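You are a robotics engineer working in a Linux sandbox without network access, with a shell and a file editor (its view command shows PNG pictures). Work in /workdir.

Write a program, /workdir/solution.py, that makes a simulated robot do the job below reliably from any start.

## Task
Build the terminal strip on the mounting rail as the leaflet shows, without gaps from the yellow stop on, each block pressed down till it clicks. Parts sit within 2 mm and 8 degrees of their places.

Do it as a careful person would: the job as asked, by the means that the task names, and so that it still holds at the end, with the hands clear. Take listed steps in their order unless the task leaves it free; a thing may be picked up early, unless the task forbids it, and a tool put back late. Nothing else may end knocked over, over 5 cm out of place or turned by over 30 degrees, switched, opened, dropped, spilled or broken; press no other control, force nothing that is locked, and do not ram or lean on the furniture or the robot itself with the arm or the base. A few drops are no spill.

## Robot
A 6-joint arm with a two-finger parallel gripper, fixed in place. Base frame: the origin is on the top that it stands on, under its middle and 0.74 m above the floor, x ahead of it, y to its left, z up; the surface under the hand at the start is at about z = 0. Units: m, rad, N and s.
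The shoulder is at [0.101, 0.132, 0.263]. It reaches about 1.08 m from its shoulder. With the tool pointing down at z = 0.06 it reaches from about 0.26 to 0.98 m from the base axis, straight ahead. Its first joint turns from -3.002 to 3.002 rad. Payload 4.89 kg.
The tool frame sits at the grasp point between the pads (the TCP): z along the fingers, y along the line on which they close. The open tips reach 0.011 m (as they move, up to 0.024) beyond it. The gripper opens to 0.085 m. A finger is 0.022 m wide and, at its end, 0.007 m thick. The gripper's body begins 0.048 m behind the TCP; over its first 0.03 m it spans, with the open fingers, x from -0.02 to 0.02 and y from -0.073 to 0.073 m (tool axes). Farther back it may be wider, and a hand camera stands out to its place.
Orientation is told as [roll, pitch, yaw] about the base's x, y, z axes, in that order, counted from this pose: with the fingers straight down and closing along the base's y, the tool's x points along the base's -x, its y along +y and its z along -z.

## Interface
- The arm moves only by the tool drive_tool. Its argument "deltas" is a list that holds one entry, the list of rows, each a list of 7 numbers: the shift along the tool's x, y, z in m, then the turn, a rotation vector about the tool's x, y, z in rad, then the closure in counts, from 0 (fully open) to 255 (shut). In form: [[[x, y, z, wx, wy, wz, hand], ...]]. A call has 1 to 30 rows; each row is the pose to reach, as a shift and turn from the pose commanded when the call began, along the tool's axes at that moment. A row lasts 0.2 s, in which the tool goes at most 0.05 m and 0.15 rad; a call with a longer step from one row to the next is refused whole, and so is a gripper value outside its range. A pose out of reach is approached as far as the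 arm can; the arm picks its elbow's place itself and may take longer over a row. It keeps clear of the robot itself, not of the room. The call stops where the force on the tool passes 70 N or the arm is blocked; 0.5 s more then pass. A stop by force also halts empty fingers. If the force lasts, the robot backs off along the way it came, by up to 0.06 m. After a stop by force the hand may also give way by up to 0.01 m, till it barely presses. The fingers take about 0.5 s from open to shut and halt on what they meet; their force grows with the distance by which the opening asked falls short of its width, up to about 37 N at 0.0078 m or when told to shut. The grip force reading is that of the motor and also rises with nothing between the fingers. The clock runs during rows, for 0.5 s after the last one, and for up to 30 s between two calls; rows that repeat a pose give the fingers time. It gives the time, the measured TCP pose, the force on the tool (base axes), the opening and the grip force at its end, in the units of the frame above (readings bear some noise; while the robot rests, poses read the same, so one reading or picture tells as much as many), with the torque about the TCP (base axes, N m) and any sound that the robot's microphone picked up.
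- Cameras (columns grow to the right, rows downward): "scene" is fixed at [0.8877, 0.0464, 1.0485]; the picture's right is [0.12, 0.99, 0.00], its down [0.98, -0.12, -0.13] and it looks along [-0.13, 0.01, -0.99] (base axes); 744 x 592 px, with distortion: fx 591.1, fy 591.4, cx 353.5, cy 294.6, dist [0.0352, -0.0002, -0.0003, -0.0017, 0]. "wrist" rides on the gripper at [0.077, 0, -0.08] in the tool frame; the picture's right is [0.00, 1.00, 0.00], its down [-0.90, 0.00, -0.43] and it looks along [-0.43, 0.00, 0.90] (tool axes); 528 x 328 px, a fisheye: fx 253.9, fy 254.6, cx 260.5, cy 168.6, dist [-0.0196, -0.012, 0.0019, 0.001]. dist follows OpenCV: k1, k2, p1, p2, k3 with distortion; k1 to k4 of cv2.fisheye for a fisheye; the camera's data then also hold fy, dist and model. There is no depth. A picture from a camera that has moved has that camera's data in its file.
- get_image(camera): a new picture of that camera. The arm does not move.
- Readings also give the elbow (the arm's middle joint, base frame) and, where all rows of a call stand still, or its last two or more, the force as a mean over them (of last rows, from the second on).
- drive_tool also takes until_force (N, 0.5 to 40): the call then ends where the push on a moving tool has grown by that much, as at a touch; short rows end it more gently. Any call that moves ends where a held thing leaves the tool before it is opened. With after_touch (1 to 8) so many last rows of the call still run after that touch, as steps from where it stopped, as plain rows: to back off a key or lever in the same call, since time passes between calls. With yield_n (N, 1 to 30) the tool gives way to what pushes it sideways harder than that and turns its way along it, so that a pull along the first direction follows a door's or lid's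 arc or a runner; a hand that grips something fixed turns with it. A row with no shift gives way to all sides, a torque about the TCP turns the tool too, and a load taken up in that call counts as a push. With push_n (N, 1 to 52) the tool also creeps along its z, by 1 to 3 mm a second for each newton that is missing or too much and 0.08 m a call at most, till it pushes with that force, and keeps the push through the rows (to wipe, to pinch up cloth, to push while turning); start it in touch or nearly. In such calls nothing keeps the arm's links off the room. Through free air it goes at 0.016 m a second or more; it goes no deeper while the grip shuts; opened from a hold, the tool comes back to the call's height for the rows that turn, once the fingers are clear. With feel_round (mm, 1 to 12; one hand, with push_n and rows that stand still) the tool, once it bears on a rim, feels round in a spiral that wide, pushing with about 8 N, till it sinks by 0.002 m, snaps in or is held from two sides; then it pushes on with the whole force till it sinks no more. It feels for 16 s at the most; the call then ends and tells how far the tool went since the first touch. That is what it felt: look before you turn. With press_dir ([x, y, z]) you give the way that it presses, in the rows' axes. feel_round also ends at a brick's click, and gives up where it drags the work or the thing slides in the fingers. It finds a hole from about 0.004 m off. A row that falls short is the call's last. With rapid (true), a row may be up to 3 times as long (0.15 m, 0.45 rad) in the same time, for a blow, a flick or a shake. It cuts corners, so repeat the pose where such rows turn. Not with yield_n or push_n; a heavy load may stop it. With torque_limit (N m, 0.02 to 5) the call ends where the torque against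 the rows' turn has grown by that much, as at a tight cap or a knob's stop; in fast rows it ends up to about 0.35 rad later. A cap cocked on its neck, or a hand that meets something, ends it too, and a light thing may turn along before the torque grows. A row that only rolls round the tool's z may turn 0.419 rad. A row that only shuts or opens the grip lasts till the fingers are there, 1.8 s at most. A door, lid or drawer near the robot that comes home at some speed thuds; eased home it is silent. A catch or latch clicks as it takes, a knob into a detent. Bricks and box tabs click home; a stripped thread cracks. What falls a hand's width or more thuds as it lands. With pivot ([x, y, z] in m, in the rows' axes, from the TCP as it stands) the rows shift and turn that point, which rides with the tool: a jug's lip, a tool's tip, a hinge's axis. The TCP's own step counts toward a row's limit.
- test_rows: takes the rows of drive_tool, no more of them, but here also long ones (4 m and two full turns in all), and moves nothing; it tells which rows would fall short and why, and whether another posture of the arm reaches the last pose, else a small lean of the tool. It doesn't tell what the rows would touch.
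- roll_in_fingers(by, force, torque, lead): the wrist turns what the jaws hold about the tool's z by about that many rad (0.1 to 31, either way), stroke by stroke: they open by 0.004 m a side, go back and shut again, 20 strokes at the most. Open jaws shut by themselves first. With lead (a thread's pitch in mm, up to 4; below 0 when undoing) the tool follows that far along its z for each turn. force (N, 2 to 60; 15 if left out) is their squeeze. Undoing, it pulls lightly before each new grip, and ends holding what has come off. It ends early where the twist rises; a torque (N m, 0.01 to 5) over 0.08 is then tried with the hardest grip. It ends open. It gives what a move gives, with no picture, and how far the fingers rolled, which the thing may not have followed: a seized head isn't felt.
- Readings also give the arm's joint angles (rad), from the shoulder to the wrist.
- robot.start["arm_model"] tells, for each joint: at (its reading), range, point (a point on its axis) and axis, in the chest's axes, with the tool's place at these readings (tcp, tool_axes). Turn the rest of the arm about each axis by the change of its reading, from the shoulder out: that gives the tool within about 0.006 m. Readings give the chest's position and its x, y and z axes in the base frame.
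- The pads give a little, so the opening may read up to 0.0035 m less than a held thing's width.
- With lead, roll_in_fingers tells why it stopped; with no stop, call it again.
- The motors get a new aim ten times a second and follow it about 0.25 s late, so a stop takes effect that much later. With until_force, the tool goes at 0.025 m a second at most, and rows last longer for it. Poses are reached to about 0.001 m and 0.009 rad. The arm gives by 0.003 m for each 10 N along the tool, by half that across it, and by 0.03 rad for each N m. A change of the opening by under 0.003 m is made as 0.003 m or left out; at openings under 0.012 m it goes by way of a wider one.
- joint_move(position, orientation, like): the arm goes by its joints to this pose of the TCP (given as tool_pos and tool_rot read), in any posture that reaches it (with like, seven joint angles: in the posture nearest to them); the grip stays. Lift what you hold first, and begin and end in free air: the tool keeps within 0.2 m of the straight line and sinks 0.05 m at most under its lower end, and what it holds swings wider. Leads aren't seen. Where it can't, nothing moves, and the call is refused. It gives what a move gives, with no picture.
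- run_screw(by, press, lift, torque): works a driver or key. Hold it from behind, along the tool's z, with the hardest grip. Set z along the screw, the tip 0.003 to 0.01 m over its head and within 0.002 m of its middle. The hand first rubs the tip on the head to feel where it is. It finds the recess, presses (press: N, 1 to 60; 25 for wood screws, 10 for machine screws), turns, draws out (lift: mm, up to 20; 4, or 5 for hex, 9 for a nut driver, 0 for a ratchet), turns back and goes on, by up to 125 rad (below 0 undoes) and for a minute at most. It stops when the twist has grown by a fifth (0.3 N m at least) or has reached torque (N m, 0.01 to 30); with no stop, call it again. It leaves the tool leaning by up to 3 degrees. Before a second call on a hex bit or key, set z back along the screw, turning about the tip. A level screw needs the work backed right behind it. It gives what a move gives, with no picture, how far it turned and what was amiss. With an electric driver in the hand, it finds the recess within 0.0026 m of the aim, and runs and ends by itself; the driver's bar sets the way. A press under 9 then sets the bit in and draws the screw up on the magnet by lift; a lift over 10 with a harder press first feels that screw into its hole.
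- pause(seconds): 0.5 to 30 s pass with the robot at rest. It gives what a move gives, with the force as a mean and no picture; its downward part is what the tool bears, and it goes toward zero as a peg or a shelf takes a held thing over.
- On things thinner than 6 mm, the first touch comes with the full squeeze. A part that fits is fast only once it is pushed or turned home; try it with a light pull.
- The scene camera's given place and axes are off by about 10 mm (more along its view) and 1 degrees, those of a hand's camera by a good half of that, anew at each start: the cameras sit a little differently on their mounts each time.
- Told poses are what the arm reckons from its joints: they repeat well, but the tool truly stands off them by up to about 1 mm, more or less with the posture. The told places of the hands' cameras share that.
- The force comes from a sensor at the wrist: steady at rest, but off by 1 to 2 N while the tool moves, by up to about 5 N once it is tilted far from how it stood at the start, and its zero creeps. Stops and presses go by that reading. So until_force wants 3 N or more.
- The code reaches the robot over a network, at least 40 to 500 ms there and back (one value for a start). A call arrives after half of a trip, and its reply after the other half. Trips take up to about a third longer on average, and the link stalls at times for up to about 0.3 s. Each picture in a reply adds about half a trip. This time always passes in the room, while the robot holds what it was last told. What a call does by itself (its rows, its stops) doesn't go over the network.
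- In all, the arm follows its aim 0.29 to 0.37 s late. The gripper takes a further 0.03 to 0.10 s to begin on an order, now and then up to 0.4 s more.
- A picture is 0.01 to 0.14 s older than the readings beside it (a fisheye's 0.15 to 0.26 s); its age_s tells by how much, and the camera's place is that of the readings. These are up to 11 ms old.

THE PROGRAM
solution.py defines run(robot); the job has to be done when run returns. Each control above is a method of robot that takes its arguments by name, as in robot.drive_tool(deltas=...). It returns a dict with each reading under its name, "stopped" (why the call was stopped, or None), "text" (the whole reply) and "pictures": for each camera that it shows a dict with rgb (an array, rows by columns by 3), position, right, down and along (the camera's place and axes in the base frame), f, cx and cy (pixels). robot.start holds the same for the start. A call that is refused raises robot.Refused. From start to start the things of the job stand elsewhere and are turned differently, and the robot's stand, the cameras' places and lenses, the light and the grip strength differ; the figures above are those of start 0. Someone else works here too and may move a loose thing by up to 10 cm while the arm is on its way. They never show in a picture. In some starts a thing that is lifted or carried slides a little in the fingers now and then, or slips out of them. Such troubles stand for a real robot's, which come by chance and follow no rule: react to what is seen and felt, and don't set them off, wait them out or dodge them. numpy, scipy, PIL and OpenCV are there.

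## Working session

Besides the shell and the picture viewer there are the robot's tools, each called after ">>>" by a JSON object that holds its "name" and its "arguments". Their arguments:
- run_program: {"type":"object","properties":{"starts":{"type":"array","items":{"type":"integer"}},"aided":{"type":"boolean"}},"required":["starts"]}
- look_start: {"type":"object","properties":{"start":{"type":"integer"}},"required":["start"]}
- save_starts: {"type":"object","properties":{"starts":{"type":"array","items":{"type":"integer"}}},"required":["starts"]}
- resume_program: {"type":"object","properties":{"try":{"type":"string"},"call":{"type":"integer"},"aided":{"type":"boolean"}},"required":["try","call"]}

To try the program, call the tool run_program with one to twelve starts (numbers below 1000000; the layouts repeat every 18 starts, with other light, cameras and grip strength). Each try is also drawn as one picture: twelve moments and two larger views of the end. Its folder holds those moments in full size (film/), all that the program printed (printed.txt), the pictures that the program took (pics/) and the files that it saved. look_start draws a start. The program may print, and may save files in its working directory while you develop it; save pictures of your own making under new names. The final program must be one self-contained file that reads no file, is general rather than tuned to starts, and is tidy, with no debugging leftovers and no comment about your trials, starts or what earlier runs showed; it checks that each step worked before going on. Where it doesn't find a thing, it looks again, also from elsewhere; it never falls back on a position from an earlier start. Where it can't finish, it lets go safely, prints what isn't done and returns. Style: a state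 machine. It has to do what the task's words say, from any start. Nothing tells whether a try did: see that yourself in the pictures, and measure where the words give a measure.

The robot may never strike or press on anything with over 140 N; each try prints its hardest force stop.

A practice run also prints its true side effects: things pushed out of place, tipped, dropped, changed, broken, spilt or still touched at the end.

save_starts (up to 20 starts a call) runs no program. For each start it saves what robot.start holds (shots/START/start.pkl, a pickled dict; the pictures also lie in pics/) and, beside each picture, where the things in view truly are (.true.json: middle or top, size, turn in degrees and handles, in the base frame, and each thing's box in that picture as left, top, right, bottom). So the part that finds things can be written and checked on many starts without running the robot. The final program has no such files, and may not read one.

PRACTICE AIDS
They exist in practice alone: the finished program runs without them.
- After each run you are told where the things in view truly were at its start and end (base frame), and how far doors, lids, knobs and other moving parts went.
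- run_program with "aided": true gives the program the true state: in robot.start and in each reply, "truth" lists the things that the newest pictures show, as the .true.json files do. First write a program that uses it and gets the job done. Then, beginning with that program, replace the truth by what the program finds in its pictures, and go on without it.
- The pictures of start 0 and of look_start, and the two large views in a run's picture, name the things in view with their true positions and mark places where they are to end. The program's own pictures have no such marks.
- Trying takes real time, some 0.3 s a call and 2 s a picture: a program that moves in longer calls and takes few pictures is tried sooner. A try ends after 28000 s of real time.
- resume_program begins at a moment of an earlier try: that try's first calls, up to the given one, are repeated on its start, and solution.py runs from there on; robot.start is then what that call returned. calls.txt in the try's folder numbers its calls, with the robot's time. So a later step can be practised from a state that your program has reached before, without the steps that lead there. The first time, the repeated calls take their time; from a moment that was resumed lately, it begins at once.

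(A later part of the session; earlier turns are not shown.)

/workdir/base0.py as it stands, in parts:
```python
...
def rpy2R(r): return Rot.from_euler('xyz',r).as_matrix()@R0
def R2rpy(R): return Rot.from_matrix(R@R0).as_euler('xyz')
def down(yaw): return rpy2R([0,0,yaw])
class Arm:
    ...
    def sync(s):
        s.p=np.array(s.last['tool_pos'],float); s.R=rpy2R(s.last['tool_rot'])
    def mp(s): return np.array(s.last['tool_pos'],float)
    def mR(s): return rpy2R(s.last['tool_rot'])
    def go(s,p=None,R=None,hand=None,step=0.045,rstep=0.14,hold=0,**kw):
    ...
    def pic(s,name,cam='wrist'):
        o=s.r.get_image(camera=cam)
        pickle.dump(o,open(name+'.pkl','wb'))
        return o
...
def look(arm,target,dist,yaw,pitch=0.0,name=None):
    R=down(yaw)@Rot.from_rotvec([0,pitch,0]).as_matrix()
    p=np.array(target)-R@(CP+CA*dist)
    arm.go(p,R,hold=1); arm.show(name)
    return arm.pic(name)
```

View /workdir/v/a.png

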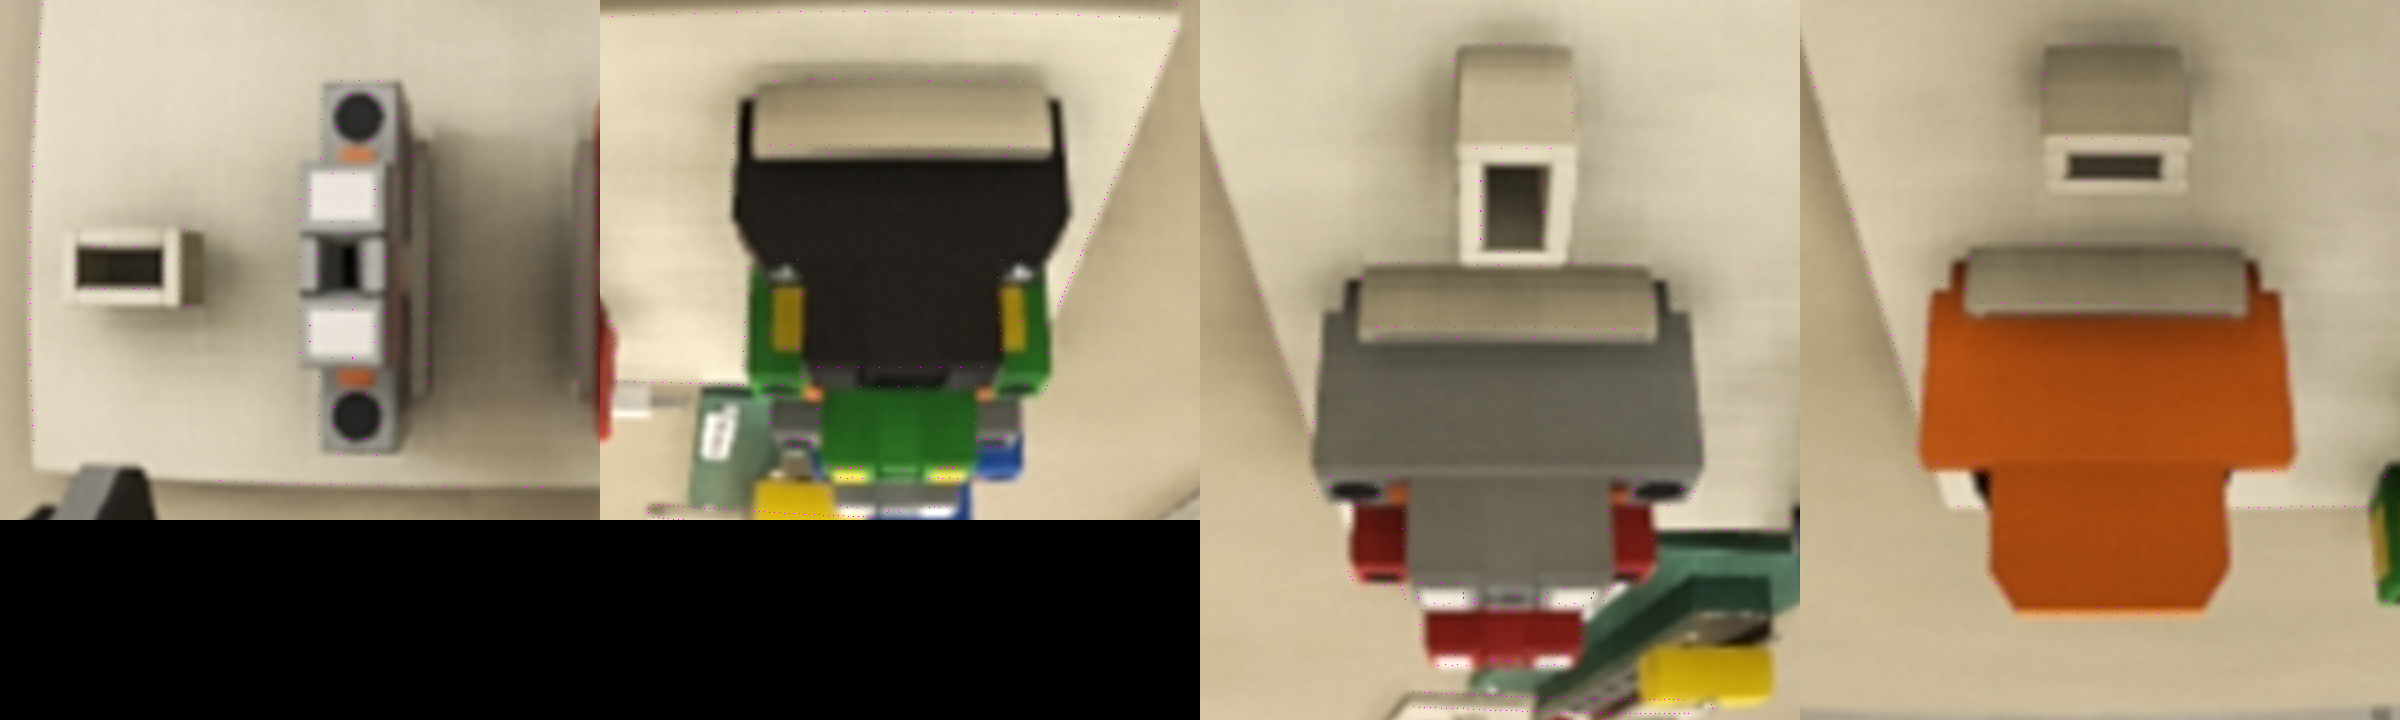

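```bash
cd /workdir; cat > t1.py <<'E'
def Rz(a): return Rot.from_rotvec([0,0,a]).as_matrix()
B=(np.array([0.67975,0.0996,0.00025]),np.radians(45.22))
TA=(np.array([0.55984,-0.09307,-0.0002]),np.radians(56.79))
TB=(np.array([0.84559,0.29801,0.0003]),np.radians(44.70))
def P(F,x,y,z): return F[0]+Rz(F[1])@np.array([x,y,z])*1e-3
def L(F,p): return np.round(Rz(F[1]).T@(np.array(p)-F[0])*1e3,1)
def tip(w): return 11-44+np.sqrt(57.5**2-(w/2-5.7)**2)
def cnt(w): return int(round(255*(1-w/85)))
def exact(a,p,R,n=3):
    a.go(p,R,hold=1)
    for i in range(n):
        e=p-a.mp(); w=Rot.from_matrix(R@a.mR().T).as_rotvec()
        print('   exact',np.round(e*1e3,1),np.round(w*1e3,1))
        if np.linalg.norm(e)<0.0002 and np.linalg.norm(w)<0.002: break
        a.go(a.p+e,Rot.from_rotvec(w).as_matrix()@a.R,hold=1)
def st(a,F,tag):
    l=a.last
    extra=[x for x in l['text'].split('\n') if x.split(':')[0] not in ('clock','tool_pos','tool_rot','contact_force','wrist_torque','gripper_width','grasp_force','joint angles','elbow','chest position','chest axes',"joints allow a turn about the tool's z of")]
    print(tag,'t',l['clock'],'cmd',L(F,a.p),'at',L(F,a.mp()),'F',np.round(Rz(F[1]).T@l['contact_force'],1),'T',np.round(Rz(F[1]).T@l['wrist_torque'],2),'w',l['gripper_width'],'g',l['grasp_force'],extra)
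def truth(a,F,name,rad=0.13):
    o=a.pic(name)
    for t in o['truth']:
        q=L(F,t['centre'])
        if abs(q[0])<110 and abs(q[1])<45: print('    truth',t['name'],q,round(t['yaw']-np.degrees(F[1]),1),t['tilt'],t['foot_top_z'])
def run(robot):
    a=Arm(robot)
    for c in (60,120,150,180,210,240,255,120):
        a.go(hand=c); print(c,a.last['gripper_width'],a.last['grasp_force'],a.last['clock'])
    zt=8+44-13+tip(28)
    a.go(P(TA,-66+6.7,48,130),down(TA[1]))
    exact(a,P(TA,-66+6.7,48,zt),down(TA[1])); st(a,TA,'pre')
    a.go(hand=255); st(a,TA,'grip')
    a.go(a.p+[0,0,0.07]); st(a,TA,'up'); a.pic('held')
    zr=zt-8+21.4
    a.go(P(B,-58.3+6.7+1,0,zr+40),down(B[1]))
    exact(a,P(B,-58.3+6.7+1,0,zr+10),down(B[1])); st(a,B,'over')
    for k in range(18):
        a.go(a.p+[0,0,-0.001],hold=2); st(a,B,'dn')
        if a.last['contact_force'][2]>35: break
    truth(a,B,'in')
    a.go(a.p+[0,0,0.004],hold=2); st(a,B,'relax')
    a.go(hand=120); st(a,B,'open')
    a.go(a.p+[0,0,0.04]); truth(a,B,'out')
E
cat base0.py t1.py > solution.py
```

```text
(no output)
```

>>> {"name": "run_program", "arguments": {"starts": [0], "aided": true}}

```text
start 0: the program ran to its end; ended at 55 s after 44 calls; force stops 0; side effects: none; picture: runs/007_start0/film.png
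truly, at the start (base frame, m): jumper bridge middle [0.441, -0.195, 0.014], turned 70.0 degrees; white group marker middle [0.646, -0.019, 0.009], turned 57.0 degrees; jumper bridge middle [0.767, 0.192, 0.014], turned -69.0 degrees; yellow group marker middle [0.885, 0.421, 0.015], turned -147.0 degrees; end stop middle [0.482, -0.122, 0.03], turned 57.0 degrees; grey terminal middle [0.531, -0.049, 0.033], turned 57.0 degrees; grey terminal middle [0.587, -0.138, 0.033], turned 57.0 degrees; grey terminal middle [0.796, 0.316, 0.033], turned 45.0 degrees; earth terminal middle [0.507, -0.085, 0.033], turned 57.0 degrees; partition plate middle [0.863, 0.247, 0.037], turned 45.0 degrees; red terminal middle [0.611, -0.102, 0.033], turned 57.0 degrees; red terminal middle [0.765, 0.285, 0.033], turned 45.0 degrees; blue terminal middle [0.555, -0.012, 0.033], turned 57.0 degrees; blue terminal middle [0.827, 0.347, 0.033], turned 45.0 degrees; earth terminal middle [0.859, 0.377, 0.033], turned 45.0 degrees; end stop middle [0.895, 0.278, 0.03], turned 45.0 degrees
truly, at the end (base frame, m): jumper bridge middle [0.441, -0.195, 0.014], turned 70.0 degrees; white group marker middle [0.646, -0.019, 0.009], turned 57.0 degrees; jumper bridge middle [0.767, 0.192, 0.014], turned -69.0 degrees; yellow group marker middle [0.885, 0.421, 0.015], turned -147.0 degrees; end stop middle [0.638, 0.058, 0.044], turned 45.0 degrees; grey terminal middle [0.531, -0.049, 0.033], turned 57.0 degrees; grey terminal middle [0.587, -0.138, 0.033], turned 57.0 degrees; grey terminal middle [0.796, 0.316, 0.033], turned 45.0 degrees; earth terminal middle [0.507, -0.085, 0.033], turned 57.0 degrees; partition plate middle [0.863, 0.247, 0.037], turned 45.0 degrees; red terminal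 middle [0.611, -0.102, 0.033], turned 57.0 degrees; red terminal middle [0.765, 0.285, 0.033], turned 45.0 degrees; blue terminal middle [0.555, -0.012, 0.033], turned 57.0 degrees; blue terminal middle [0.827, 0.347, 0.033], turned 45.0 degrees; earth terminal middle [0.859, 0.377, 0.033], turned 45.0 degrees; end stop middle [0.895, 0.278, 0.03], turned 45.0 degrees
1  -0.3  80.8] at [-50.9  -0.3  80.6] F [ 0.1 -0.2 -0.6] T [ 0.01 -0.    0.02] w 0.028 g 37.1 ['mean force: [0.16, -0.31, -0.72]']
dn t 34.5 cmd [-51.1  -0.3  79.8] at [-50.7  -0.1  79.6] F [-0.1  0.4  0.4] T [ 0.06 -0.01  0.  ] w 0.028 g 36.3 ['mean force: [-0.48, -0.08, 0.29]']
dn t 35.9 cmd [-51.1  -0.3  78.8] at [-51.    0.3  78.6] F [-0.6  1.5  0.3] T [0.04 0.01 0.01] w 0.028 g 35.9 ['mean force: [-0.88, 0.81, 1.24]']
dn t 37.2 cmd [-51.1  -0.3  77.8] at [-51.1   0.4  77.4] F [-0.4  0.9  0.2] T [-0.01  0.    0.01] w 0.028 g 36.2 ['mean force: [-1.17, 0.69, 0.37]']
dn t 38.6 cmd [-51.1  -0.3  76.8] at [-51.1   0.4  77.4] F [-0.1  1.   0.1] T [-0.07  0.01  0.01] w 0.028 g 36.3 ['mean force: [-0.72, 0.56, 0.31]']
dn t 39.9 cmd [-51.1  -0.3  75.8] at [-51.1   0.4  77. ] F [-0.6  1.1  3.8] T [-0.04  0.01  0.01] w 0.028 g 37.1 ['mean force: [-1.08, 0.24, 3.36]']
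dn t 41.3 cmd [-51.1  -0.3  74.8] at [-50.9   0.4  77. ] F [-1.   1.1  5.9] T [ 0.04  0.02 -0.01] w 0.028 g 36.4 ['mean force: [-1.68, 0.32, 5.89]']
dn t 42.6 cmd [-51.1  -0.3  73.8] at [-50.9   0.3  76.9] F [-1.3  2.   8.6] T [0.02 0.08 0.01] w 0.028 g 36.6 ['mean force: [-2.28, 0.42, 8.39]']
dn t 43.9 cmd [-51.1  -0.3  72.8] at [-50.9   0.3  76.9] F [-2.   2.6 10.9] T [0.04 0.06 0.01] w 0.028 g 36.3 ['mean force: [-2.98, 0.49, 10.85]']
dn t 45.3 cmd [-51.1  -0.3  71.8] at [-50.8   0.2  76.8] F [-2.3  2.6 13.5] T [0.12 0.12 0.01] w 0.028 g 36.5 ['mean force: [-3.62, 0.57, 13.36]']
dn t 46.7 cmd [-51.1  -0.3  70.8] at [-51.1   0.8  76. ] F [-4.3  5.  13.3] T [-0.03  0.04  0.  ] w 0.028 g 36.7 ['mean force: [-5.44, 0.66, 14.66]', 'heard: snap']
dn t 48.0 cmd [-51.1  -0.3  69.8] at [-51.1   0.8  76. ] F [-5.5  7.  16.5] T [-0.01  0.14  0.  ] w 0.028 g 36.7 ['mean force: [-8.29, 0.88, 16.17]']
dn t 49.4 cmd [-51.1  -0.3  68.8] at [-51.1   0.8  76. ] F [-5.5  7.  18.8] T [0.03 0.17 0.01] w 0.028 g 36.3 ['mean force: [-9.04, 0.98, 18.74]']
dn t 50.7 cmd [-51.1  -0.3  67.8] at [-51.1   0.8  76. ] F [-6.7  7.9 21.7] T [ 0.07  0.14 -0.01] w 0.028 g 35.9 ['mean force: [-9.74, 1.01, 21.23]']
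    truth end stop [-58.9   0.3  43.8] -0.2 0 [0.021, 0.066]
relax t 52.2 cmd [-51.1  -0.3  71.8] at [-51.1   0.8  76. ] F [-4.2  5.4 11.5] T [-0.03  0.13  0.01] w 0.028 g 36.4 ['mean force: [-6.76, 0.7, 11.77]']
open t 53.7 cmd [-51.1  -0.3  71.8] at [-51.1   0.9  75.8] F [-0.1  0.2  0.1] T [-0.03 -0.03  0.01] w 0.0448 g 0.1 ['mean force: [-0.49, 0.07, 0.38]']
    truth end stop [-58.9   0.3  43.8] -0.2 0 [0.022, 0.066]
```

```bash
cd /workdir; cat $(ls -d runs/*/ | tail -1)printed.txt
```

```text
60 0.0652 0.1 1.1
120 0.0452 0.0 2.3
150 0.0351 0.1 3.4
180 0.0252 0.0 4.6
210 0.0153 0.0 5.7
240 0.0048 0.1 6.9
255 0.0 30.1 8.2
120 0.0452 0.0 9.6
   exact [ 0.1 -0.1 -0.3] [-1.4  3.3 -1.8]
   exact [-0.1  0.1  0.6] [-2.7 -4.2 -1.8]
   exact [ 0.2  0.  -0.1] [5.  0.3 5.2]
pre t 16.7 cmd [-59.2  47.8  63.1] at [-58.7  47.3  63. ] F [ 0.2 -0.3 -0.6] T [0.03 0.02 0.  ] w 0.0452 g 0.0 []
grip t 18.5 cmd [-59.2  47.8  63.1] at [-58.7  47.3  62.9] F [-0.3  0.9 -0.4] T [-0.14 -0.07  0.  ] w 0.028 g 36.6 ['mean force: [-0.62, 0.28, -0.17]']
up t 19.6 cmd [-59.2  47.8 133.1] at [-58.8  48.  133. ] F [-0.3 -0.6 -0.5] T [ 0.07 -0.05 -0.01] w 0.028 g 36.7 []
   exact [-0.3 -0.2 -0.2] [ 4.2  1.4 -1.8]
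   exact [-0.4 -0.1 -0.2] [-5.   2.1 -1.8]
   exact [ 0.5 -0.2 -0.2] [ 2.9 -7.1 -0.8]
over t 26.5 cmd [-51.1  -0.3  85.8] at [-50.9  -0.5  85.6] F [ 0.   0.7 -0.5] T [-0.1   0.01 -0.02] w 0.028 g 36.4 []
dn t 27.8 cmd [-51.1  -0.3  84.8] at [-50.7  -0.3  84.8] F [ 0.4  0.4 -0.4] T [-0.05  0.05  0.01] w 0.028 g 36.6 ['mean force: [-0.05, 0.25, -0.43]']
dn t 29.2 cmd [-51.1  -0.3  83.8] at [-50.6  -0.1  83.8] F [ 0.6 -0.  -1.2] T [0.   0.08 0.01] w 0.028 g 36.1 ['mean force: [0.31, 0.3, -1.18]']
dn t 30.5 cmd [-51.1  -0.3  82.8] at [-50.9  -0.3  82.6] F [ 0.4 -0.6 -0.6] T [0.09 0.06 0.01] w 0.028 g 36.4 ['mean force: [0.7, 0.09, -0.61]']
dn t 31.9 cmd [-51.1  -0.3  81.8] at [-50.8  -0.3  81.4] F [ 0.1 -0.3 -1.1] T [0.04 0.01 0.02] w 0.028 g 36.4 ['mean force: [0.27, -0.09, -0.97]']
dn t 33.2 cmd [-51.1  -0.3  80.8] at [-50.9  -0.3  80.6] F [ 0.1 -0.2 -0.6] T [ 0.01 -0.    0.02] w 0.028 g 37.1 ['mean force: [0.16, -0.31, -0.72]']
dn t 34.5 cmd [-51.1  -0.3  79.8] at [-50.7  -0.1  79.6] F [-0.1  0.4  0.4] T [ 0.06 -0.01  0.  ] w 0.028 g 36.3 ['mean force: [-0.48, -0.08, 0.29]']
dn t 35.9 cmd [-51.1  -0.3  78.8] at [-51.    0.3  78.6] F [-0.6  1.5  0.3] T [0.04 0.01 0.01] w 0.028 g 35.9 ['mean force: [-0.88, 0.81, 1.24]']
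dn t 37.2 cmd [-51.1  -0.3  77.8] at [-51.1   0.4  77.4] F [-0.4  0.9  0.2] T [-0.01  0.    0.01] w 0.028 g 36.2 ['mean force: [-1.17, 0.69, 0.37]']
dn t 38.6 cmd [-51.1  -0.3  76.8] at [-51.1   0.4  77.4] F [-0.1  1.   0.1] T [-0.07  0.01  0.01] w 0.028 g 36.3 ['mean force: [-0.72, 0.56, 0.31]']
dn t 39.9 cmd [-51.1  -0.3  75.8] at [-51.1   0.4  77. ] F [-0.6  1.1  3.8] T [-0.04  0.01  0.01] w 0.028 g 37.1 ['mean force: [-1.08, 0.24, 3.36]']
dn t 41.3 cmd [-51.1  -0.3  74.8] at [-50.9   0.4  77. ] F [-1.   1.1  5.9] T [ 0.04  0.02 -0.01] w 0.028 g 36.4 ['mean force: [-1.68, 0.32, 5.89]']
dn t 42.6 cmd [-51.1  -0.3  73.8] at [-50.9   0.3  76.9] F [-1.3  2.   8.6] T [0.02 0.08 0.01] w 0.028 g 36.6 ['mean force: [-2.28, 0.42, 8.39]']
dn t 43.9 cmd [-51.1  -0.3  72.8] at [-50.9   0.3  76.9] F [-2.   2.6 10.9] T [0.04 0.06 0.01] w 0.028 g 36.3 ['mean force: [-2.98, 0.49, 10.85]']
dn t 45.3 cmd [-51.1  -0.3  71.8] at [-50.8   0.2  76.8] F [-2.3  2.6 13.5] T [0.12 0.12 0.01] w 0.028 g 36.5 ['mean force: [-3.62, 0.57, 13.36]']
dn t 46.7 cmd [-51.1  -0.3  70.8] at [-51.1   0.8  76. ] F [-4.3  5.  13.3] T [-0.03  0.04  0.  ] w 0.028 g 36.7 ['mean force: [-5.44, 0.66, 14.66]', 'heard: snap']
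dn t 48.0 cmd [-51.1  -0.3  69.8] at [-51.1   0.8  76. ] F [-5.5  7.  16.5] T [-0.01  0.14  0.  ] w 0.028 g 36.7 ['mean force: [-8.29, 0.88, 16.17]']
dn t 49.4 cmd [-51.1  -0.3  68.8] at [-51.1   0.8  76. ] F [-5.5  7.  18.8] T [0.03 0.17 0.01] w 0.028 g 36.3 ['mean force: [-9.04, 0.98, 18.74]']
dn t 50.7 cmd [-51.1  -0.3  67.8] at [-51.1   0.8  76. ] F [-6.7  7.9 21.7] T [ 0.07  0.14 -0.01] w 0.028 g 35.9 ['mean force: [-9.74, 1.01, 21.23]']
    truth end stop [-58.9   0.3  43.8] -0.2 0 [0.021, 0.066]
relax t 52.2 cmd [-51.1  -0.3  71.8] at [-51.1   0.8  76. ] F [-4.2  5.4 11.5] T [-0.03  0.13  0.01] w 0.028 g 36.4 ['mean force: [-6.76, 0.7, 11.77]']
open t 53.7 cmd [-51.1  -0.3  71.8] at [-51.1   0.9  75.8] F [-0.1  0.2  0.1] T [-0.03 -0.03  0.01] w 0.0448 g 0.1 ['mean force: [-0.49, 0.07, 0.38]']
    truth end stop [-58.9   0.3  43.8] -0.2 0 [0.022, 0.066]
```

```bash
cd /workdir; python3 - <<'E'
s=open('t1.py').read()
s=s[:s.index('def run(robot):')]
open('base1.py','w').write(s.replace("extra=[x for","extra=[x for").replace("'elbow',","'elbow','mean force',"))
E
cat > t1.py <<'E'
def push(a,F,tag,first,maxf=38):
    a.go(a.p+[0,0,-first*1e-3],hold=1,step=0.003); st(a,F,tag+' push')
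    for k in range(10):
        if 'snap' in a.last['text'] or a.last['contact_force'][2]>maxf: break
        a.go(a.p+[0,0,-0.002],hold=1); st(a,F,tag+' push')
def block(a,F,x,y,kind,xr,tag):
    top,w,off,dep={'e':(44,28,6.7,13),'t':(49,28.4,5.8,13),'p':(58,34,0,15)}[kind]
    zt=8+top-dep+tip(w)
    a.go(P(F,x+off,y,140),down(F[1]),hand=cnt(w+10))
    a.go(P(F,x+off,y,zt),hold=1)
    a.go(hand=255); st(a,F,tag+' grip')
    a.go(P(F,x+off,y,140))
    zr=zt-8+21.5
    a.go(P(B,xr+off+4,0,140),down(B[1]))
    a.go(P(B,xr+off+4,0,zr+10),hold=1)
    a.go(P(B,xr+off+0.3,0,zr+9),hold=1); st(a,B,tag+' over')
    push(a,B,tag,9+3)
    a.go(np.r_[a.p[:2],a.mp()[2]])
    a.go(hand=cnt(w+10)); a.sync()
    a.go(P(B,xr+off,0,140))
def run(robot):
    a=Arm(robot)
    x=-63.5
    seq=[(TA,-66,48,'e'),(TA,22,48,'t'),(TA,-22,-48,'t'),(TB,-22,48,'t'),(TA,-22,48,'t'),(TB,-22,-48,'p'),(TA,22,-48,'t'),(TB,-66,48,'t'),(TA,66,48,'t'),(TB,22,48,'t'),(TB,66,48,'t'),(TB,22,-48,'e')]
    for i,(F,tx,ty,k) in enumerate(seq):
        th={'e':10,'t':12,'p':4}[k]+0.2
        block(a,F,tx,ty,k,x+th/2,f'{i}{k}{x+th/2:.1f}'); x+=th
    look(a,P(B,0,0,60),0.16,B[1]-np.pi/2,0.3,'top1')
    a.go(hand=0)
    look(a,P(B,0,0,60),0.16,B[1]-np.pi/2,0.45,'top2')
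    truth(a,B,'top2')
E
cat base0.py base1.py t1.py > solution.py
```

```text
(no output)
```

>>> {"name": "run_program", "arguments": {"starts": [0], "aided": true}}

```text
start 0: the program ran to its end; ended at 233 s after 171 calls; force stops 0; side effects: none; picture: runs/008_start0/film.png
truly, at the start (base frame, m): jumper bridge middle [0.441, -0.195, 0.014], turned 70.0 degrees; white group marker middle [0.646, -0.019, 0.009], turned 57.0 degrees; jumper bridge middle [0.767, 0.192, 0.014], turned -69.0 degrees; yellow group marker middle [0.885, 0.421, 0.015], turned -147.0 degrees; end stop middle [0.482, -0.122, 0.03], turned 57.0 degrees; grey terminal middle [0.531, -0.049, 0.033], turned 57.0 degrees; grey terminal middle [0.587, -0.138, 0.033], turned 57.0 degrees; grey terminal middle [0.796, 0.316, 0.033], turned 45.0 degrees; earth terminal middle [0.507, -0.085, 0.033], turned 57.0 degrees; partition plate middle [0.863, 0.247, 0.037], turned 45.0 degrees; red terminal middle [0.611, -0.102, 0.033], turned 57.0 degrees; red terminal middle [0.765, 0.285, 0.033], turned 45.0 degrees; blue terminal middle [0.555, -0.012, 0.033], turned 57.0 degrees; blue terminal middle [0.827, 0.347, 0.033], turned 45.0 degrees; earth terminal middle [0.859, 0.377, 0.033], turned 45.0 degrees; end stop middle [0.895, 0.278, 0.03], turned 45.0 degrees
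truly, at the end (base frame, m): jumper bridge middle [0.441, -0.195, 0.014], turned 70.0 degrees; white group marker middle [0.646, -0.019, 0.009], turned 57.0 degrees; jumper bridge middle [0.767, 0.192, 0.014], turned -69.0 degrees; yellow group marker middle [0.885, 0.421, 0.015], turned -147.0 degrees; end stop middle [0.638, 0.058, 0.044], turned 45.0 degrees; grey terminal middle [0.646, 0.066, 0.046], turned 45.0 degrees; grey terminal middle [0.654, 0.074, 0.046], turned 45.0 degrees; grey terminal middle [0.663, 0.083, 0.046], turned 45.0 degrees; earth terminal middle [0.671, 0.092, 0.047], turned 45.0 degrees; partition plate middle [0.677, 0.098, 0.051], turned 45.0 degrees; red terminal middle [0.683, 0.103, 0.046], turned 45.0 degrees; red terminal middle [0.692, 0.112, 0.046], turned 45.0 degrees; blue terminal middle [0.7, 0.121, 0.047], turned 45.0 degrees; blue terminal middle [0.709, 0.129, 0.046], turned 45.0 degrees; earth terminal middle [0.718, 0.138, 0.046], turned 45.0 degrees; end stop middle [0.726, 0.146, 0.044], turned 45.0 degrees
] F [-2.4  2.7 13.6] T [ 0.19  0.22 -0.02] w 0.028 g 36.5 []
9t42.4 push t 186.6 cmd [48.5  0.  74.4] at [48.7  0.6 81. ] F [-5.6  3.8 16.7] T [ 0.31  0.17 -0.02] w 0.028 g 37.0 ['heard: snap']
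10t54.6 grip t 194.5 cmd [71.8 48.  67.9] at [72.2 47.7 67.7] F [-0.6 -0.4  1. ] T [ 0.05 -0.11  0.02] w 0.028 g 37.2 []
10t54.6 over t 200.6 cmd [60.7  0.  90.4] at [60.8 -0.6 90.2] F [-0.8  0.1 -0.3] T [-0.01 -0.12  0.01] w 0.028 g 36.8 []
10t54.6 push t 202.3 cmd [60.7  0.  78.4] at [61.1  0.  82. ] F [-2.5  2.3  7.4] T [ 0.16 -0.05  0.  ] w 0.028 g 37.3 []
10t54.6 push t 203.4 cmd [60.7  0.  76.4] at [61.3 -0.1 81.9] F [-3.3  3.3 12.2] T [ 0.2   0.07 -0.02] w 0.028 g 37.0 []
10t54.6 push t 204.6 cmd [60.7  0.  74.4] at [61.   0.4 81.2] F [-3.3  6.6 15.7] T [ 0.26  0.13 -0.03] w 0.028 g 36.6 ['heard: snap']
11e65.8 grip t 212.7 cmd [ 28.7 -48.   62.9] at [ 28.8 -49.4  63.6] F [ 0.4 -0.3  1.3] T [ 0.07  0.14 -0.01] w 0.028 g 37.3 []
11e65.8 over t 218.2 cmd [72.8 -0.  85.4] at [73.4 -0.7 85.2] F [-0.6  0.1  0. ] T [-0.04 -0.08  0.02] w 0.028 g 36.9 []
11e65.8 push t 220.0 cmd [72.8 -0.  73.4] at [73.1 -0.4 78. ] F [-0.6  4.2  9.1] T [ 0.17 -0.06  0.  ] w 0.028 g 37.2 []
11e65.8 push t 221.2 cmd [72.8 -0.  71.4] at [73.1 -0.5 78. ] F [-1.3  4.8 13.2] T [0.22 0.01 0.01] w 0.028 g 36.9 []
11e65.8 push t 222.3 cmd [72.8 -0.  69.4] at [72.9  0.6 76.9] F [-4.6  8.4 16.1] T [0.08 0.04 0.  ] w 0.028 g 36.5 ['heard: snap']
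top1 t 229.3 pos [0.7, 0.0798, 0.1196] err mm [ 1.5 -1.2  0.3] rerr [-0.0021 -0.0021  0.0016] F [-0.4, -0.8, -1.0] T [0.12, -0.03, 0.0] w 0.0377 g 0.0 
top2 t 232.3 pos [0.7059, 0.0741, 0.1155] err mm [ 1.3 -0.9  0.8] rerr [-0.0028 -0.0028  0.0036] F [-0.4, 0.3, -0.6] T [-0.03, -0.02, 0.07] w 0.0848 g 0.1 
    truth end stop [-58.9   0.3  43.8] -0.2 0 [0.022, 0.066]
    truth grey terminal [-47.6   0.3  45.8] -0.2 0 [0.022, 0.071]
    truth grey terminal [-36.3   0.2  45.8] -0.2 0 [0.022, 0.071]
    truth grey terminal [-23.6   0.2  45.8] -0.2 0 [0.022, 0.071]
    truth earth terminal [-11.6   0.9  46.8] -0.2 0 [0.023, 0.072]
    truth partition plate [-3.1  0.8 50.8] -0.2 0 [0.022, 0.08]
    truth red terminal [ 4.7  0.1 45.8] -0.2 0 [0.022, 0.071]
    truth red terminal [17.4  0.  45.8] -0.2 0 [0.022, 0.071]
    truth blue terminal [29.5  0.7 46.8] -0.2 0 [0.023, 0.072]
    truth blue terminal [41.5 -0.1 45.8] -0.2 0 [0.022, 0.071]
    truth earth terminal [54.2 -0.1 45.8] -0.2 0 [0.022, 0.071]
    truth end stop [65.5 -0.1 43.8] -0.2 0 [0.022, 0.066]
```

```bash
cd /workdir; grep -v grip $(ls -d runs/*/ | tail -1)printed.txt | sed 's/ t [0-9.]* / /; s/ T \[[^]]*\]//; s/ g [0-9.]*//' | cut -c1-130 | head -48
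```

```text
0e-58.4 over cmd [-51.4  -0.   85.4] at [-51.2   0.2  85.8] F [-0.3  0.1  0.2] w 0.028 []
0e-58.4 push cmd [-51.4  -0.   73.4] at [-50.8   0.5  77. ] F [-1.3  1.5  8.8] w 0.028 []
0e-58.4 push cmd [-51.4  -0.   71.4] at [-50.9   0.3  77. ] F [-0.6  3.3 12.5] w 0.028 []
0e-58.4 push cmd [-51.4  -0.   69.4] at [-50.9   0.8  75.8] F [-2.1  4.5 15.2] w 0.028 ['heard: snap']
1t-47.2 over cmd [-41.1  -0.   90.4] at [-40.8  -0.1  90.6] F [-0.1 -0.4  0. ] w 0.028 []
1t-47.2 push cmd [-41.1  -0.   78.4] at [-40.5   0.2  81.4] F [-1.5  1.6  8.5] w 0.028 []
1t-47.2 push cmd [-41.1  -0.   76.4] at [-40.3   0.1  81.4] F [-1.9  2.6 13.4] w 0.028 []
1t-47.2 push cmd [-41.1  -0.   74.4] at [-40.6   0.7  80.4] F [-1.2  7.8 15.6] w 0.028 ['heard: snap']
2t-35.0 over cmd [-28.9  -0.   90.4] at [-28.2  -1.3  90.4] F [ 0.1 -0.3 -0.5] w 0.028 []
2t-35.0 push cmd [-28.9  -0.   78.4] at [-29.    0.   82.2] F [-3.5  5.  10. ] w 0.028 []
2t-35.0 push cmd [-28.9  -0.   76.4] at [-29.1  -0.2  82.2] F [-2.7  6.6 13. ] w 0.028 []
2t-35.0 push cmd [-28.9  -0.   74.4] at [-29.    0.4  81.2] F [-5.7  7.9 16.8] w 0.028 ['heard: snap']
3t-22.8 over cmd [-16.7   0.   90.4] at [-15.7  -1.7  90.6] F [-0.1  0.4 -1.2] w 0.028 []
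3t-22.8 push cmd [-16.7   0.   78.4] at [-15.6  -0.8  82.6] F [-1.8  5.8 10.6] w 0.028 []
3t-22.8 push cmd [-16.7   0.   76.4] at [-15.4  -0.8  82.4] F [-2.9  6.9 15.2] w 0.028 []
3t-22.8 push cmd [-16.7   0.   74.4] at [-15.9   0.3  81.6] F [-1.9  8.6 18.9] w 0.028 ['heard: snap']
4t-10.6 over cmd [-4.5  0.  90.4] at [-4.9 -3.3 90.8] F [-0.3 -0.4 -0.7] w 0.028 []
4t-10.6 push cmd [-4.5  0.  78.4] at [-5.  -3.9 86.6] F [-2.5  1.3 18.1] w 0.028 []
4t-10.6 push cmd [-4.5  0.  76.4] at [-4.9 -4.4 86.2] F [-2.6  1.5 20.3] w 0.028 []
4t-10.6 push cmd [-4.5  0.  74.4] at [-4.7 -5.5 84.8] F [-3.5 -1.5 21.7] w 0.0284 []
4t-10.6 push cmd [-4.5  0.  72.4] at [-4.4 -6.1 84.4] F [-3.8 -2.9 23.8] w 0.0288 []
4t-10.6 push cmd [-4.5  0.  70.4] at [-4.4 -6.2 84.2] F [-3.2 -3.3 27. ] w 0.0288 []
4t-10.6 push cmd [-4.5  0.  68.4] at [-4.3 -6.5 84. ] F [-4.  -2.7 31.7] w 0.0288 []
4t-10.6 push cmd [-4.5  0.  66.4] at [-4.2 -6.7 84. ] F [-5.  -1.8 36.2] w 0.0288 []
4t-10.6 push cmd [-4.5  0.  64.4] at [-4.4 -6.7 84. ] F [-4.5 -1.7 40.4] w 0.0288 []
5p-2.4 over cmd [-2.1 -0.  96.9] at [-2.  -0.2 96.9] F [-0.  -0.4 -0.4] w 0.034 []
5p-2.4 push cmd [-2.1 -0.  84.9] at [-1.5  0.1 88.8] F [-1.3  1.8  9.1] w 0.034 []
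5p-2.4 push cmd [-2.1 -0.  82.9] at [-1.8  0.4 87.8] F [-1.8  3.3  7.9] w 0.034 ['heard: snap']
6t5.8 over cmd [11.9  0.  90.4] at [11.5 -0.6 90.4] F [-0.1  0.  -0.7] w 0.028 []
6t5.8 push cmd [11.9  0.  78.4] at [11.4  0.3 82.6] F [-2.6  2.2  9.9] w 0.028 []
6t5.8 push cmd [11.9  0.  76.4] at [11.6  0.3 82.4] F [-3.9  3.3 15.5] w 0.028 []
6t5.8 push cmd [11.9  0.  74.4] at [11.2  0.6 81.4] F [-6.2  7.2 17.5] w 0.028 ['heard: snap']
7t18.0 over cmd [24.1  0.  90.4] at [24.5 -1.1 90.8] F [-0.3 -0.1 -1.3] w 0.028 []
7t18.0 push cmd [24.1  0.  78.4] at [24.6 -0.3 82.4] F [-1.4  5.9  9.6] w 0.028 []
7t18.0 push cmd [24.1  0.  76.4] at [24.6 -0.2 82.4] F [-1.   4.9 13.7] w 0.028 []
7t18.0 push cmd [24.1  0.  74.4] at [24.6  0.3 81.6] F [-4.3  7.9 17.9] w 0.028 ['heard: snap']
8t30.2 over cmd [36.3  0.  90.4] at [36.4 -2.2 90.6] F [ 0.3 -0.8 -0.4] w 0.028 []
8t30.2 push cmd [36.3  0.  78.4] at [36.5 -2.6 86.6] F [-2.6  0.2 15.9] w 0.028 []
8t30.2 push cmd [36.3  0.  76.4] at [36.7 -3.4 86. ] F [-4.7 -1.3 19.9] w 0.028 []
8t30.2 push cmd [36.3  0.  74.4] at [36.8 -3.9 85.6] F [-4.  -2.5 22.6] w 0.028 []
8t30.2 push cmd [36.3  0.  72.4] at [37.1 -4.6 84.4] F [-3.6 -4.5 24.3] w 0.0284 []
8t30.2 push cmd [36.3  0.  70.4] at [37.2 -4.8 84.2] F [-3.2 -4.4 28.3] w 0.0284 []
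8t30.2 push cmd [36.3  0.  68.4] at [37.3 -5.1 84. ] F [-4.3 -4.2 32.9] w 0.0288 []
8t30.2 push cmd [36.3  0.  66.4] at [37.4 -5.1 84. ] F [-6.2 -4.8 35.6] w 0.0288 []
8t30.2 push cmd [36.3  0.  64.4] at [37.2 -5.3 84.2] F [-5.1 -3.4 39.6] w 0.0288 []
9t42.4 over cmd [48.5  0.  90.4] at [48.7  0.1 89.8] F [-0.  -0.1 -0.6] w 0.028 []
9t42.4 push cmd [48.5  0.  78.4] at [48.8  0.3 82.2] F [-1.5  1.8  9. ] w 0.028 []
9t42.4 push cmd [48.5  0.  76.4] at [49.   0.3 82.2] F [-2.4  2.7 13.6] w 0.028 []
```

```bash
cd /workdir; cat > t1.py <<'E'
def run(robot):
    a=Arm(robot)
    a.go([0.68,0.1,0.15],down(0.8),hold=2)
    def rep(t):
        print(t,'dp',np.round((a.mp()-p0)*1e3,1),'cmd',np.round((a.p-p0)*1e3,1),'rot',a.last['tool_rot'],'cmd',np.round(R2rpy(a.R),4))
    p0=a.p.copy()
    for k in range(10): a.go(a.p+[0.0002,0,0]); rep('x')
    for k in range(6): a.go(a.p+[-0.0002,0,0]); rep('-x')
    for k in range(6): a.go(a.p+[0,0,0.0002]); rep('z')
    for k in range(10): a.go(None,Rz(0.0015)@a.R); rep('rz')
    for k in range(6): a.go(None,Rz(-0.0015)@a.R); rep('-rz')
    for k in range(8): a.go(None,Rot.from_rotvec([0,0.0015,0]).as_matrix()@a.R); rep('ry')
    for k in range(4): a.go(); rep('0')
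E
cat base0.py base1.py t1.py > solution.py
```

```text
(no output)
```

>>> {"name": "run_program", "arguments": {"starts": [0]}}

```text
start 0: the program ran to its end; ended at 50 s after 51 calls; force stops 0; side effects: none; picture: runs/009_start0/film.png
truly, at the start (base frame, m): jumper bridge middle [0.441, -0.195, 0.014], turned 70.0 degrees; white group marker middle [0.646, -0.019, 0.009], turned 57.0 degrees; jumper bridge middle [0.767, 0.192, 0.014], turned -69.0 degrees; yellow group marker middle [0.885, 0.421, 0.015], turned -147.0 degrees; end stop middle [0.482, -0.122, 0.03], turned 57.0 degrees; grey terminal middle [0.531, -0.049, 0.033], turned 57.0 degrees; grey terminal middle [0.587, -0.138, 0.033], turned 57.0 degrees; grey terminal middle [0.796, 0.316, 0.033], turned 45.0 degrees; earth terminal middle [0.507, -0.085, 0.033], turned 57.0 degrees; partition plate middle [0.863, 0.247, 0.037], turned 45.0 degrees; red terminal middle [0.611, -0.102, 0.033], turned 57.0 degrees; red terminal middle [0.765, 0.285, 0.033], turned 45.0 degrees; blue terminal middle [0.555, -0.012, 0.033], turned 57.0 degrees; blue terminal middle [0.827, 0.347, 0.033], turned 45.0 degrees; earth terminal middle [0.859, 0.377, 0.033], turned 45.0 degrees; end stop middle [0.895, 0.278, 0.03], turned 45.0 degrees
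truly, at the end (base frame, m): jumper bridge middle [0.441, -0.195, 0.014], turned 70.0 degrees; white group marker middle [0.646, -0.019, 0.009], turned 57.0 degrees; jumper bridge middle [0.767, 0.192, 0.014], turned -69.0 degrees; yellow group marker middle [0.885, 0.421, 0.015], turned -147.0 degrees; end stop middle [0.482, -0.122, 0.03], turned 57.0 degrees; grey terminal middle [0.531, -0.049, 0.033], turned 57.0 degrees; grey terminal middle [0.587, -0.138, 0.033], turned 57.0 degrees; grey terminal middle [0.796, 0.316, 0.033], turned 45.0 degrees; earth terminal middle [0.507, -0.085, 0.033], turned 57.0 degrees; partition plate middle [0.863, 0.247, 0.037], turned 45.0 degrees; red terminal middle [0.611, -0.102, 0.033], turned 57.0 degrees; red terminal middle [0.765, 0.285, 0.033], turned 45.0 degrees; blue terminal middle [0.555, -0.012, 0.033], turned 57.0 degrees; blue terminal middle [0.827, 0.347, 0.033], turned 45.0 degrees; earth terminal middle [0.859, 0.377, 0.033], turned 45.0 degrees; end stop middle [0.895, 0.278, 0.03], turned 45.0 degrees
[0.8 0.  1.2] rot [-0.003, 0.003, 0.801] cmd [0.     0.     0.8015]
rz dp [1.  0.1 1.6] cmd [0.8 0.  1.2] rot [-0.003, 0.003, 0.801] cmd [0.    0.    0.803]
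rz dp [1.  0.1 1.6] cmd [0.8 0.  1.2] rot [-0.003, 0.003, 0.801] cmd [0.     0.     0.8045]
rz dp [1.  0.1 1.6] cmd [0.8 0.  1.2] rot [-0.003, 0.003, 0.801] cmd [0.    0.    0.806]
rz dp [1.  0.1 1.5] cmd [0.8 0.  1.2] rot [-0.004, 0.003, 0.81] cmd [0.     0.     0.8075]
rz dp [1.  0.1 1.5] cmd [0.8 0.  1.2] rot [-0.004, 0.003, 0.81] cmd [0.    0.    0.809]
rz dp [1.  0.1 1.5] cmd [0.8 0.  1.2] rot [-0.004, 0.003, 0.81] cmd [0.     0.     0.8105]
rz dp [1.  0.1 1.5] cmd [0.8 0.  1.2] rot [-0.004, 0.003, 0.81] cmd [0.    0.    0.812]
rz dp [1.  0.1 1.5] cmd [0.8 0.  1.2] rot [-0.004, 0.003, 0.81] cmd [0.     0.     0.8135]
rz dp [1.  0.1 1.5] cmd [0.8 0.  1.2] rot [-0.004, 0.003, 0.819] cmd [0.    0.    0.815]
-rz dp [1.  0.1 1.5] cmd [0.8 0.  1.2] rot [-0.004, 0.003, 0.819] cmd [0.     0.     0.8135]
-rz dp [1.  0.1 1.5] cmd [0.8 0.  1.2] rot [-0.004, 0.004, 0.812] cmd [0.    0.    0.812]
-rz dp [1.  0.1 1.5] cmd [0.8 0.  1.2] rot [-0.003, 0.004, 0.81] cmd [0.     0.     0.8105]
-rz dp [0.9 0.1 1.4] cmd [0.8 0.  1.2] rot [-0.003, 0.004, 0.81] cmd [0.    0.    0.809]
-rz dp [0.9 0.1 1.4] cmd [0.8 0.  1.2] rot [-0.003, 0.004, 0.81] cmd [0.     0.     0.8075]
-rz dp [1.  0.1 1.4] cmd [0.8 0.  1.2] rot [-0.003, 0.004, 0.81] cmd [0.    0.    0.806]
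ry dp [1.  0.1 1.4] cmd [0.8 0.  1.2] rot [-0.003, 0.004, 0.81] cmd [0.0011 0.001  0.806 ]
ry dp [0.9 0.1 1.4] cmd [0.8 0.  1.2] rot [-0.003, 0.004, 0.81] cmd [0.0022 0.0021 0.806 ]
ry dp [0.9 0.1 1.4] cmd [0.8 0.  1.2] rot [-0.003, 0.004, 0.81] cmd [0.0032 0.0031 0.806 ]
ry dp [1.  0.1 1.4] cmd [0.8 0.  1.2] rot [0.004, 0.009, 0.81] cmd [0.0043 0.0042 0.806 ]
ry dp [1.  0.1 1.4] cmd [0.8 0.  1.2] rot [0.004, 0.009, 0.81] cmd [0.0054 0.0052 0.806 ]
ry dp [1.  0.1 1.4] cmd [0.8 0.  1.2] rot [0.004, 0.009, 0.81] cmd [0.0065 0.0062 0.806 ]
ry dp [1.  0.1 1.4] cmd [0.8 0.  1.2] rot [0.004, 0.009, 0.81] cmd [0.0076 0.0073 0.806 ]
ry dp [1.  0.1 1.4] cmd [0.8 0.  1.2] rot [0.004, 0.009, 0.81] cmd [0.0087 0.0083 0.806 ]
0 dp [1.  0.1 1.4] cmd [0.8 0.  1.2] rot [0.004, 0.009, 0.81] cmd [0.0087 0.0083 0.806 ]
0 dp [1.  0.1 1.4] cmd [0.8 0.  1.2] rot [0.004, 0.009, 0.81] cmd [0.0087 0.0083 0.806 ]
0 dp [1.  0.1 1.4] cmd [0.8 0.  1.2] rot [0.004, 0.009, 0.81] cmd [0.0087 0.0083 0.806 ]
0 dp [1.  0.1 1.4] cmd [0.8 0.  1.2] rot [0.004, 0.009, 0.81] cmd [0.0087 0.0083 0.806 ]
```

```bash
cd /workdir; head -24 $(ls -d runs/*/ | tail -1)printed.txt
```

```text
x dp [ 0.   0.1 -0.4] cmd [0.2 0.  0. ] rot [-0.003, 0.003, 0.801] cmd [0.  0.  0.8]
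x dp [ 0.   0.1 -0.4] cmd [0.4 0.  0. ] rot [-0.003, 0.003, 0.801] cmd [0.  0.  0.8]
x dp [ 0.  -0.  -0.4] cmd [0.6 0.  0. ] rot [-0.003, 0.003, 0.801] cmd [0.  0.  0.8]
x dp [ 1.  -0.2 -0.3] cmd [0.8 0.  0. ] rot [-0.003, 0.003, 0.801] cmd [0.  0.  0.8]
x dp [ 1.  -0.2 -0.4] cmd [1. 0. 0.] rot [-0.003, 0.003, 0.801] cmd [0.  0.  0.8]
x dp [ 1.  -0.1 -0.4] cmd [1.2 0.  0. ] rot [-0.003, 0.003, 0.801] cmd [0.  0.  0.8]
x dp [ 1.  -0.1 -0.4] cmd [1.4 0.  0. ] rot [-0.003, 0.003, 0.801] cmd [0.  0.  0.8]
x dp [ 1.  -0.2 -0.4] cmd [1.6 0.  0. ] rot [-0.003, 0.003, 0.801] cmd [0.  0.  0.8]
x dp [ 1.  -0.2 -0.4] cmd [1.8 0.  0. ] rot [-0.003, 0.003, 0.801] cmd [0.  0.  0.8]
x dp [ 1.  -0.2 -0.4] cmd [2. 0. 0.] rot [-0.003, 0.003, 0.801] cmd [0.  0.  0.8]
-x dp [ 1.  -0.1 -0.4] cmd [1.8 0.  0. ] rot [-0.003, 0.003, 0.801] cmd [0.  0.  0.8]
-x dp [ 1.  -0.1 -0.4] cmd [1.6 0.  0. ] rot [-0.003, 0.003, 0.801] cmd [0.  0.  0.8]
-x dp [ 1.  -0.1 -0.4] cmd [1.4 0.  0. ] rot [-0.003, 0.003, 0.801] cmd [0.  0.  0.8]
-x dp [ 1.  -0.2 -0.4] cmd [1.2 0.  0. ] rot [-0.003, 0.003, 0.801] cmd [0.  0.  0.8]
-x dp [ 1.  -0.2 -0.4] cmd [1. 0. 0.] rot [-0.003, 0.003, 0.801] cmd [0.  0.  0.8]
-x dp [ 1.  -0.2 -0.4] cmd [0.8 0.  0. ] rot [-0.003, 0.003, 0.801] cmd [0.  0.  0.8]
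z dp [0.9 0.2 0.6] cmd [0.8 0.  0.2] rot [-0.003, 0.003, 0.801] cmd [0.  0.  0.8]
z dp [1.  0.2 0.7] cmd [0.8 0.  0.4] rot [-0.003, 0.003, 0.801] cmd [0.  0.  0.8]
z dp [1.  0.2 0.7] cmd [0.8 0.  0.6] rot [-0.003, 0.003, 0.801] cmd [0.  0.  0.8]
z dp [1.  0.2 0.7] cmd [0.8 0.  0.8] rot [-0.003, 0.003, 0.801] cmd [0.  0.  0.8]
z dp [1.  0.1 0.7] cmd [0.8 0.  1. ] rot [-0.003, 0.003, 0.801] cmd [0.  0.  0.8]
z dp [0.9 0.1 1.5] cmd [0.8 0.  1.2] rot [-0.003, 0.003, 0.801] cmd [0.  0.  0.8]
rz dp [1.  0.1 1.6] cmd [0.8 0.  1.2] rot [-0.003, 0.003, 0.801] cmd [0.     0.     0.8015]
rz dp [1.  0.1 1.6] cmd [0.8 0.  1.2] rot [-0.003, 0.003, 0.801] cmd [0.    0.    0.803]
```

```bash
cd /workdir; cat > t1.py <<'E'
def run(robot):
    a=Arm(robot)
    a.go([0.68,0.1,0.15],down(0.8),hold=2)
    p0=a.p.copy(); rng=np.random.default_rng(0); D=[]
    def rec(t): D.append([t,*a.p,*R2rpy(a.R),*a.mp(),*a.last['tool_rot']])
    for k in range(60):
        a.go(p0+rng.uniform(-0.004,0.004,3),rpy2R(np.array([0,0,0.8])+rng.uniform(-0.02,0.02,3)),hold=2); rec(0)
    for k in range(30):
        a.go(p0+rng.uniform(-0.001,0.001,3),rpy2R(np.array([0,0,0.8])+rng.uniform(-0.005,0.005,3)),hold=2); rec(1)
    for k in range(10):
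        a.go(p0+[0,0,0.02],down(0.8)); a.go(p0,hold=2); rec(2)
    np.save('q.npy',D)
E
cat base0.py base1.py t1.py > solution.py
```

```text
(no output)
```

>>> {"name": "run_program", "arguments": {"starts": [0]}}

```text
start 0: the program ran to its end; ended at 147 s after 111 calls; force stops 0; side effects: none; picture: runs/010_start0/film.png
truly, at the start (base frame, m): jumper bridge middle [0.441, -0.195, 0.014], turned 70.0 degrees; white group marker middle [0.646, -0.019, 0.009], turned 57.0 degrees; jumper bridge middle [0.767, 0.192, 0.014], turned -69.0 degrees; yellow group marker middle [0.885, 0.421, 0.015], turned -147.0 degrees; end stop middle [0.482, -0.122, 0.03], turned 57.0 degrees; grey terminal middle [0.531, -0.049, 0.033], turned 57.0 degrees; grey terminal middle [0.587, -0.138, 0.033], turned 57.0 degrees; grey terminal middle [0.796, 0.316, 0.033], turned 45.0 degrees; earth terminal middle [0.507, -0.085, 0.033], turned 57.0 degrees; partition plate middle [0.863, 0.247, 0.037], turned 45.0 degrees; red terminal middle [0.611, -0.102, 0.033], turned 57.0 degrees; red terminal middle [0.765, 0.285, 0.033], turned 45.0 degrees; blue terminal middle [0.555, -0.012, 0.033], turned 57.0 degrees; blue terminal middle [0.827, 0.347, 0.033], turned 45.0 degrees; earth terminal middle [0.859, 0.377, 0.033], turned 45.0 degrees; end stop middle [0.895, 0.278, 0.03], turned 45.0 degrees
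truly, at the end (base frame, m): jumper bridge middle [0.441, -0.195, 0.014], turned 70.0 degrees; white group marker middle [0.646, -0.019, 0.009], turned 57.0 degrees; jumper bridge middle [0.767, 0.192, 0.014], turned -69.0 degrees; yellow group marker middle [0.885, 0.421, 0.015], turned -147.0 degrees; end stop middle [0.482, -0.122, 0.03], turned 57.0 degrees; grey terminal middle [0.531, -0.049, 0.033], turned 57.0 degrees; grey terminal middle [0.587, -0.138, 0.033], turned 57.0 degrees; grey terminal middle [0.796, 0.316, 0.033], turned 45.0 degrees; earth terminal middle [0.507, -0.085, 0.033], turned 57.0 degrees; partition plate middle [0.863, 0.247, 0.037], turned 45.0 degrees; red terminal middle [0.611, -0.102, 0.033], turned 57.0 degrees; red terminal middle [0.765, 0.285, 0.033], turned 45.0 degrees; blue terminal middle [0.555, -0.012, 0.033], turned 57.0 degrees; blue terminal middle [0.827, 0.347, 0.033], turned 45.0 degrees; earth terminal middle [0.859, 0.377, 0.033], turned 45.0 degrees; end stop middle [0.895, 0.278, 0.03], turned 45.0 degrees
```

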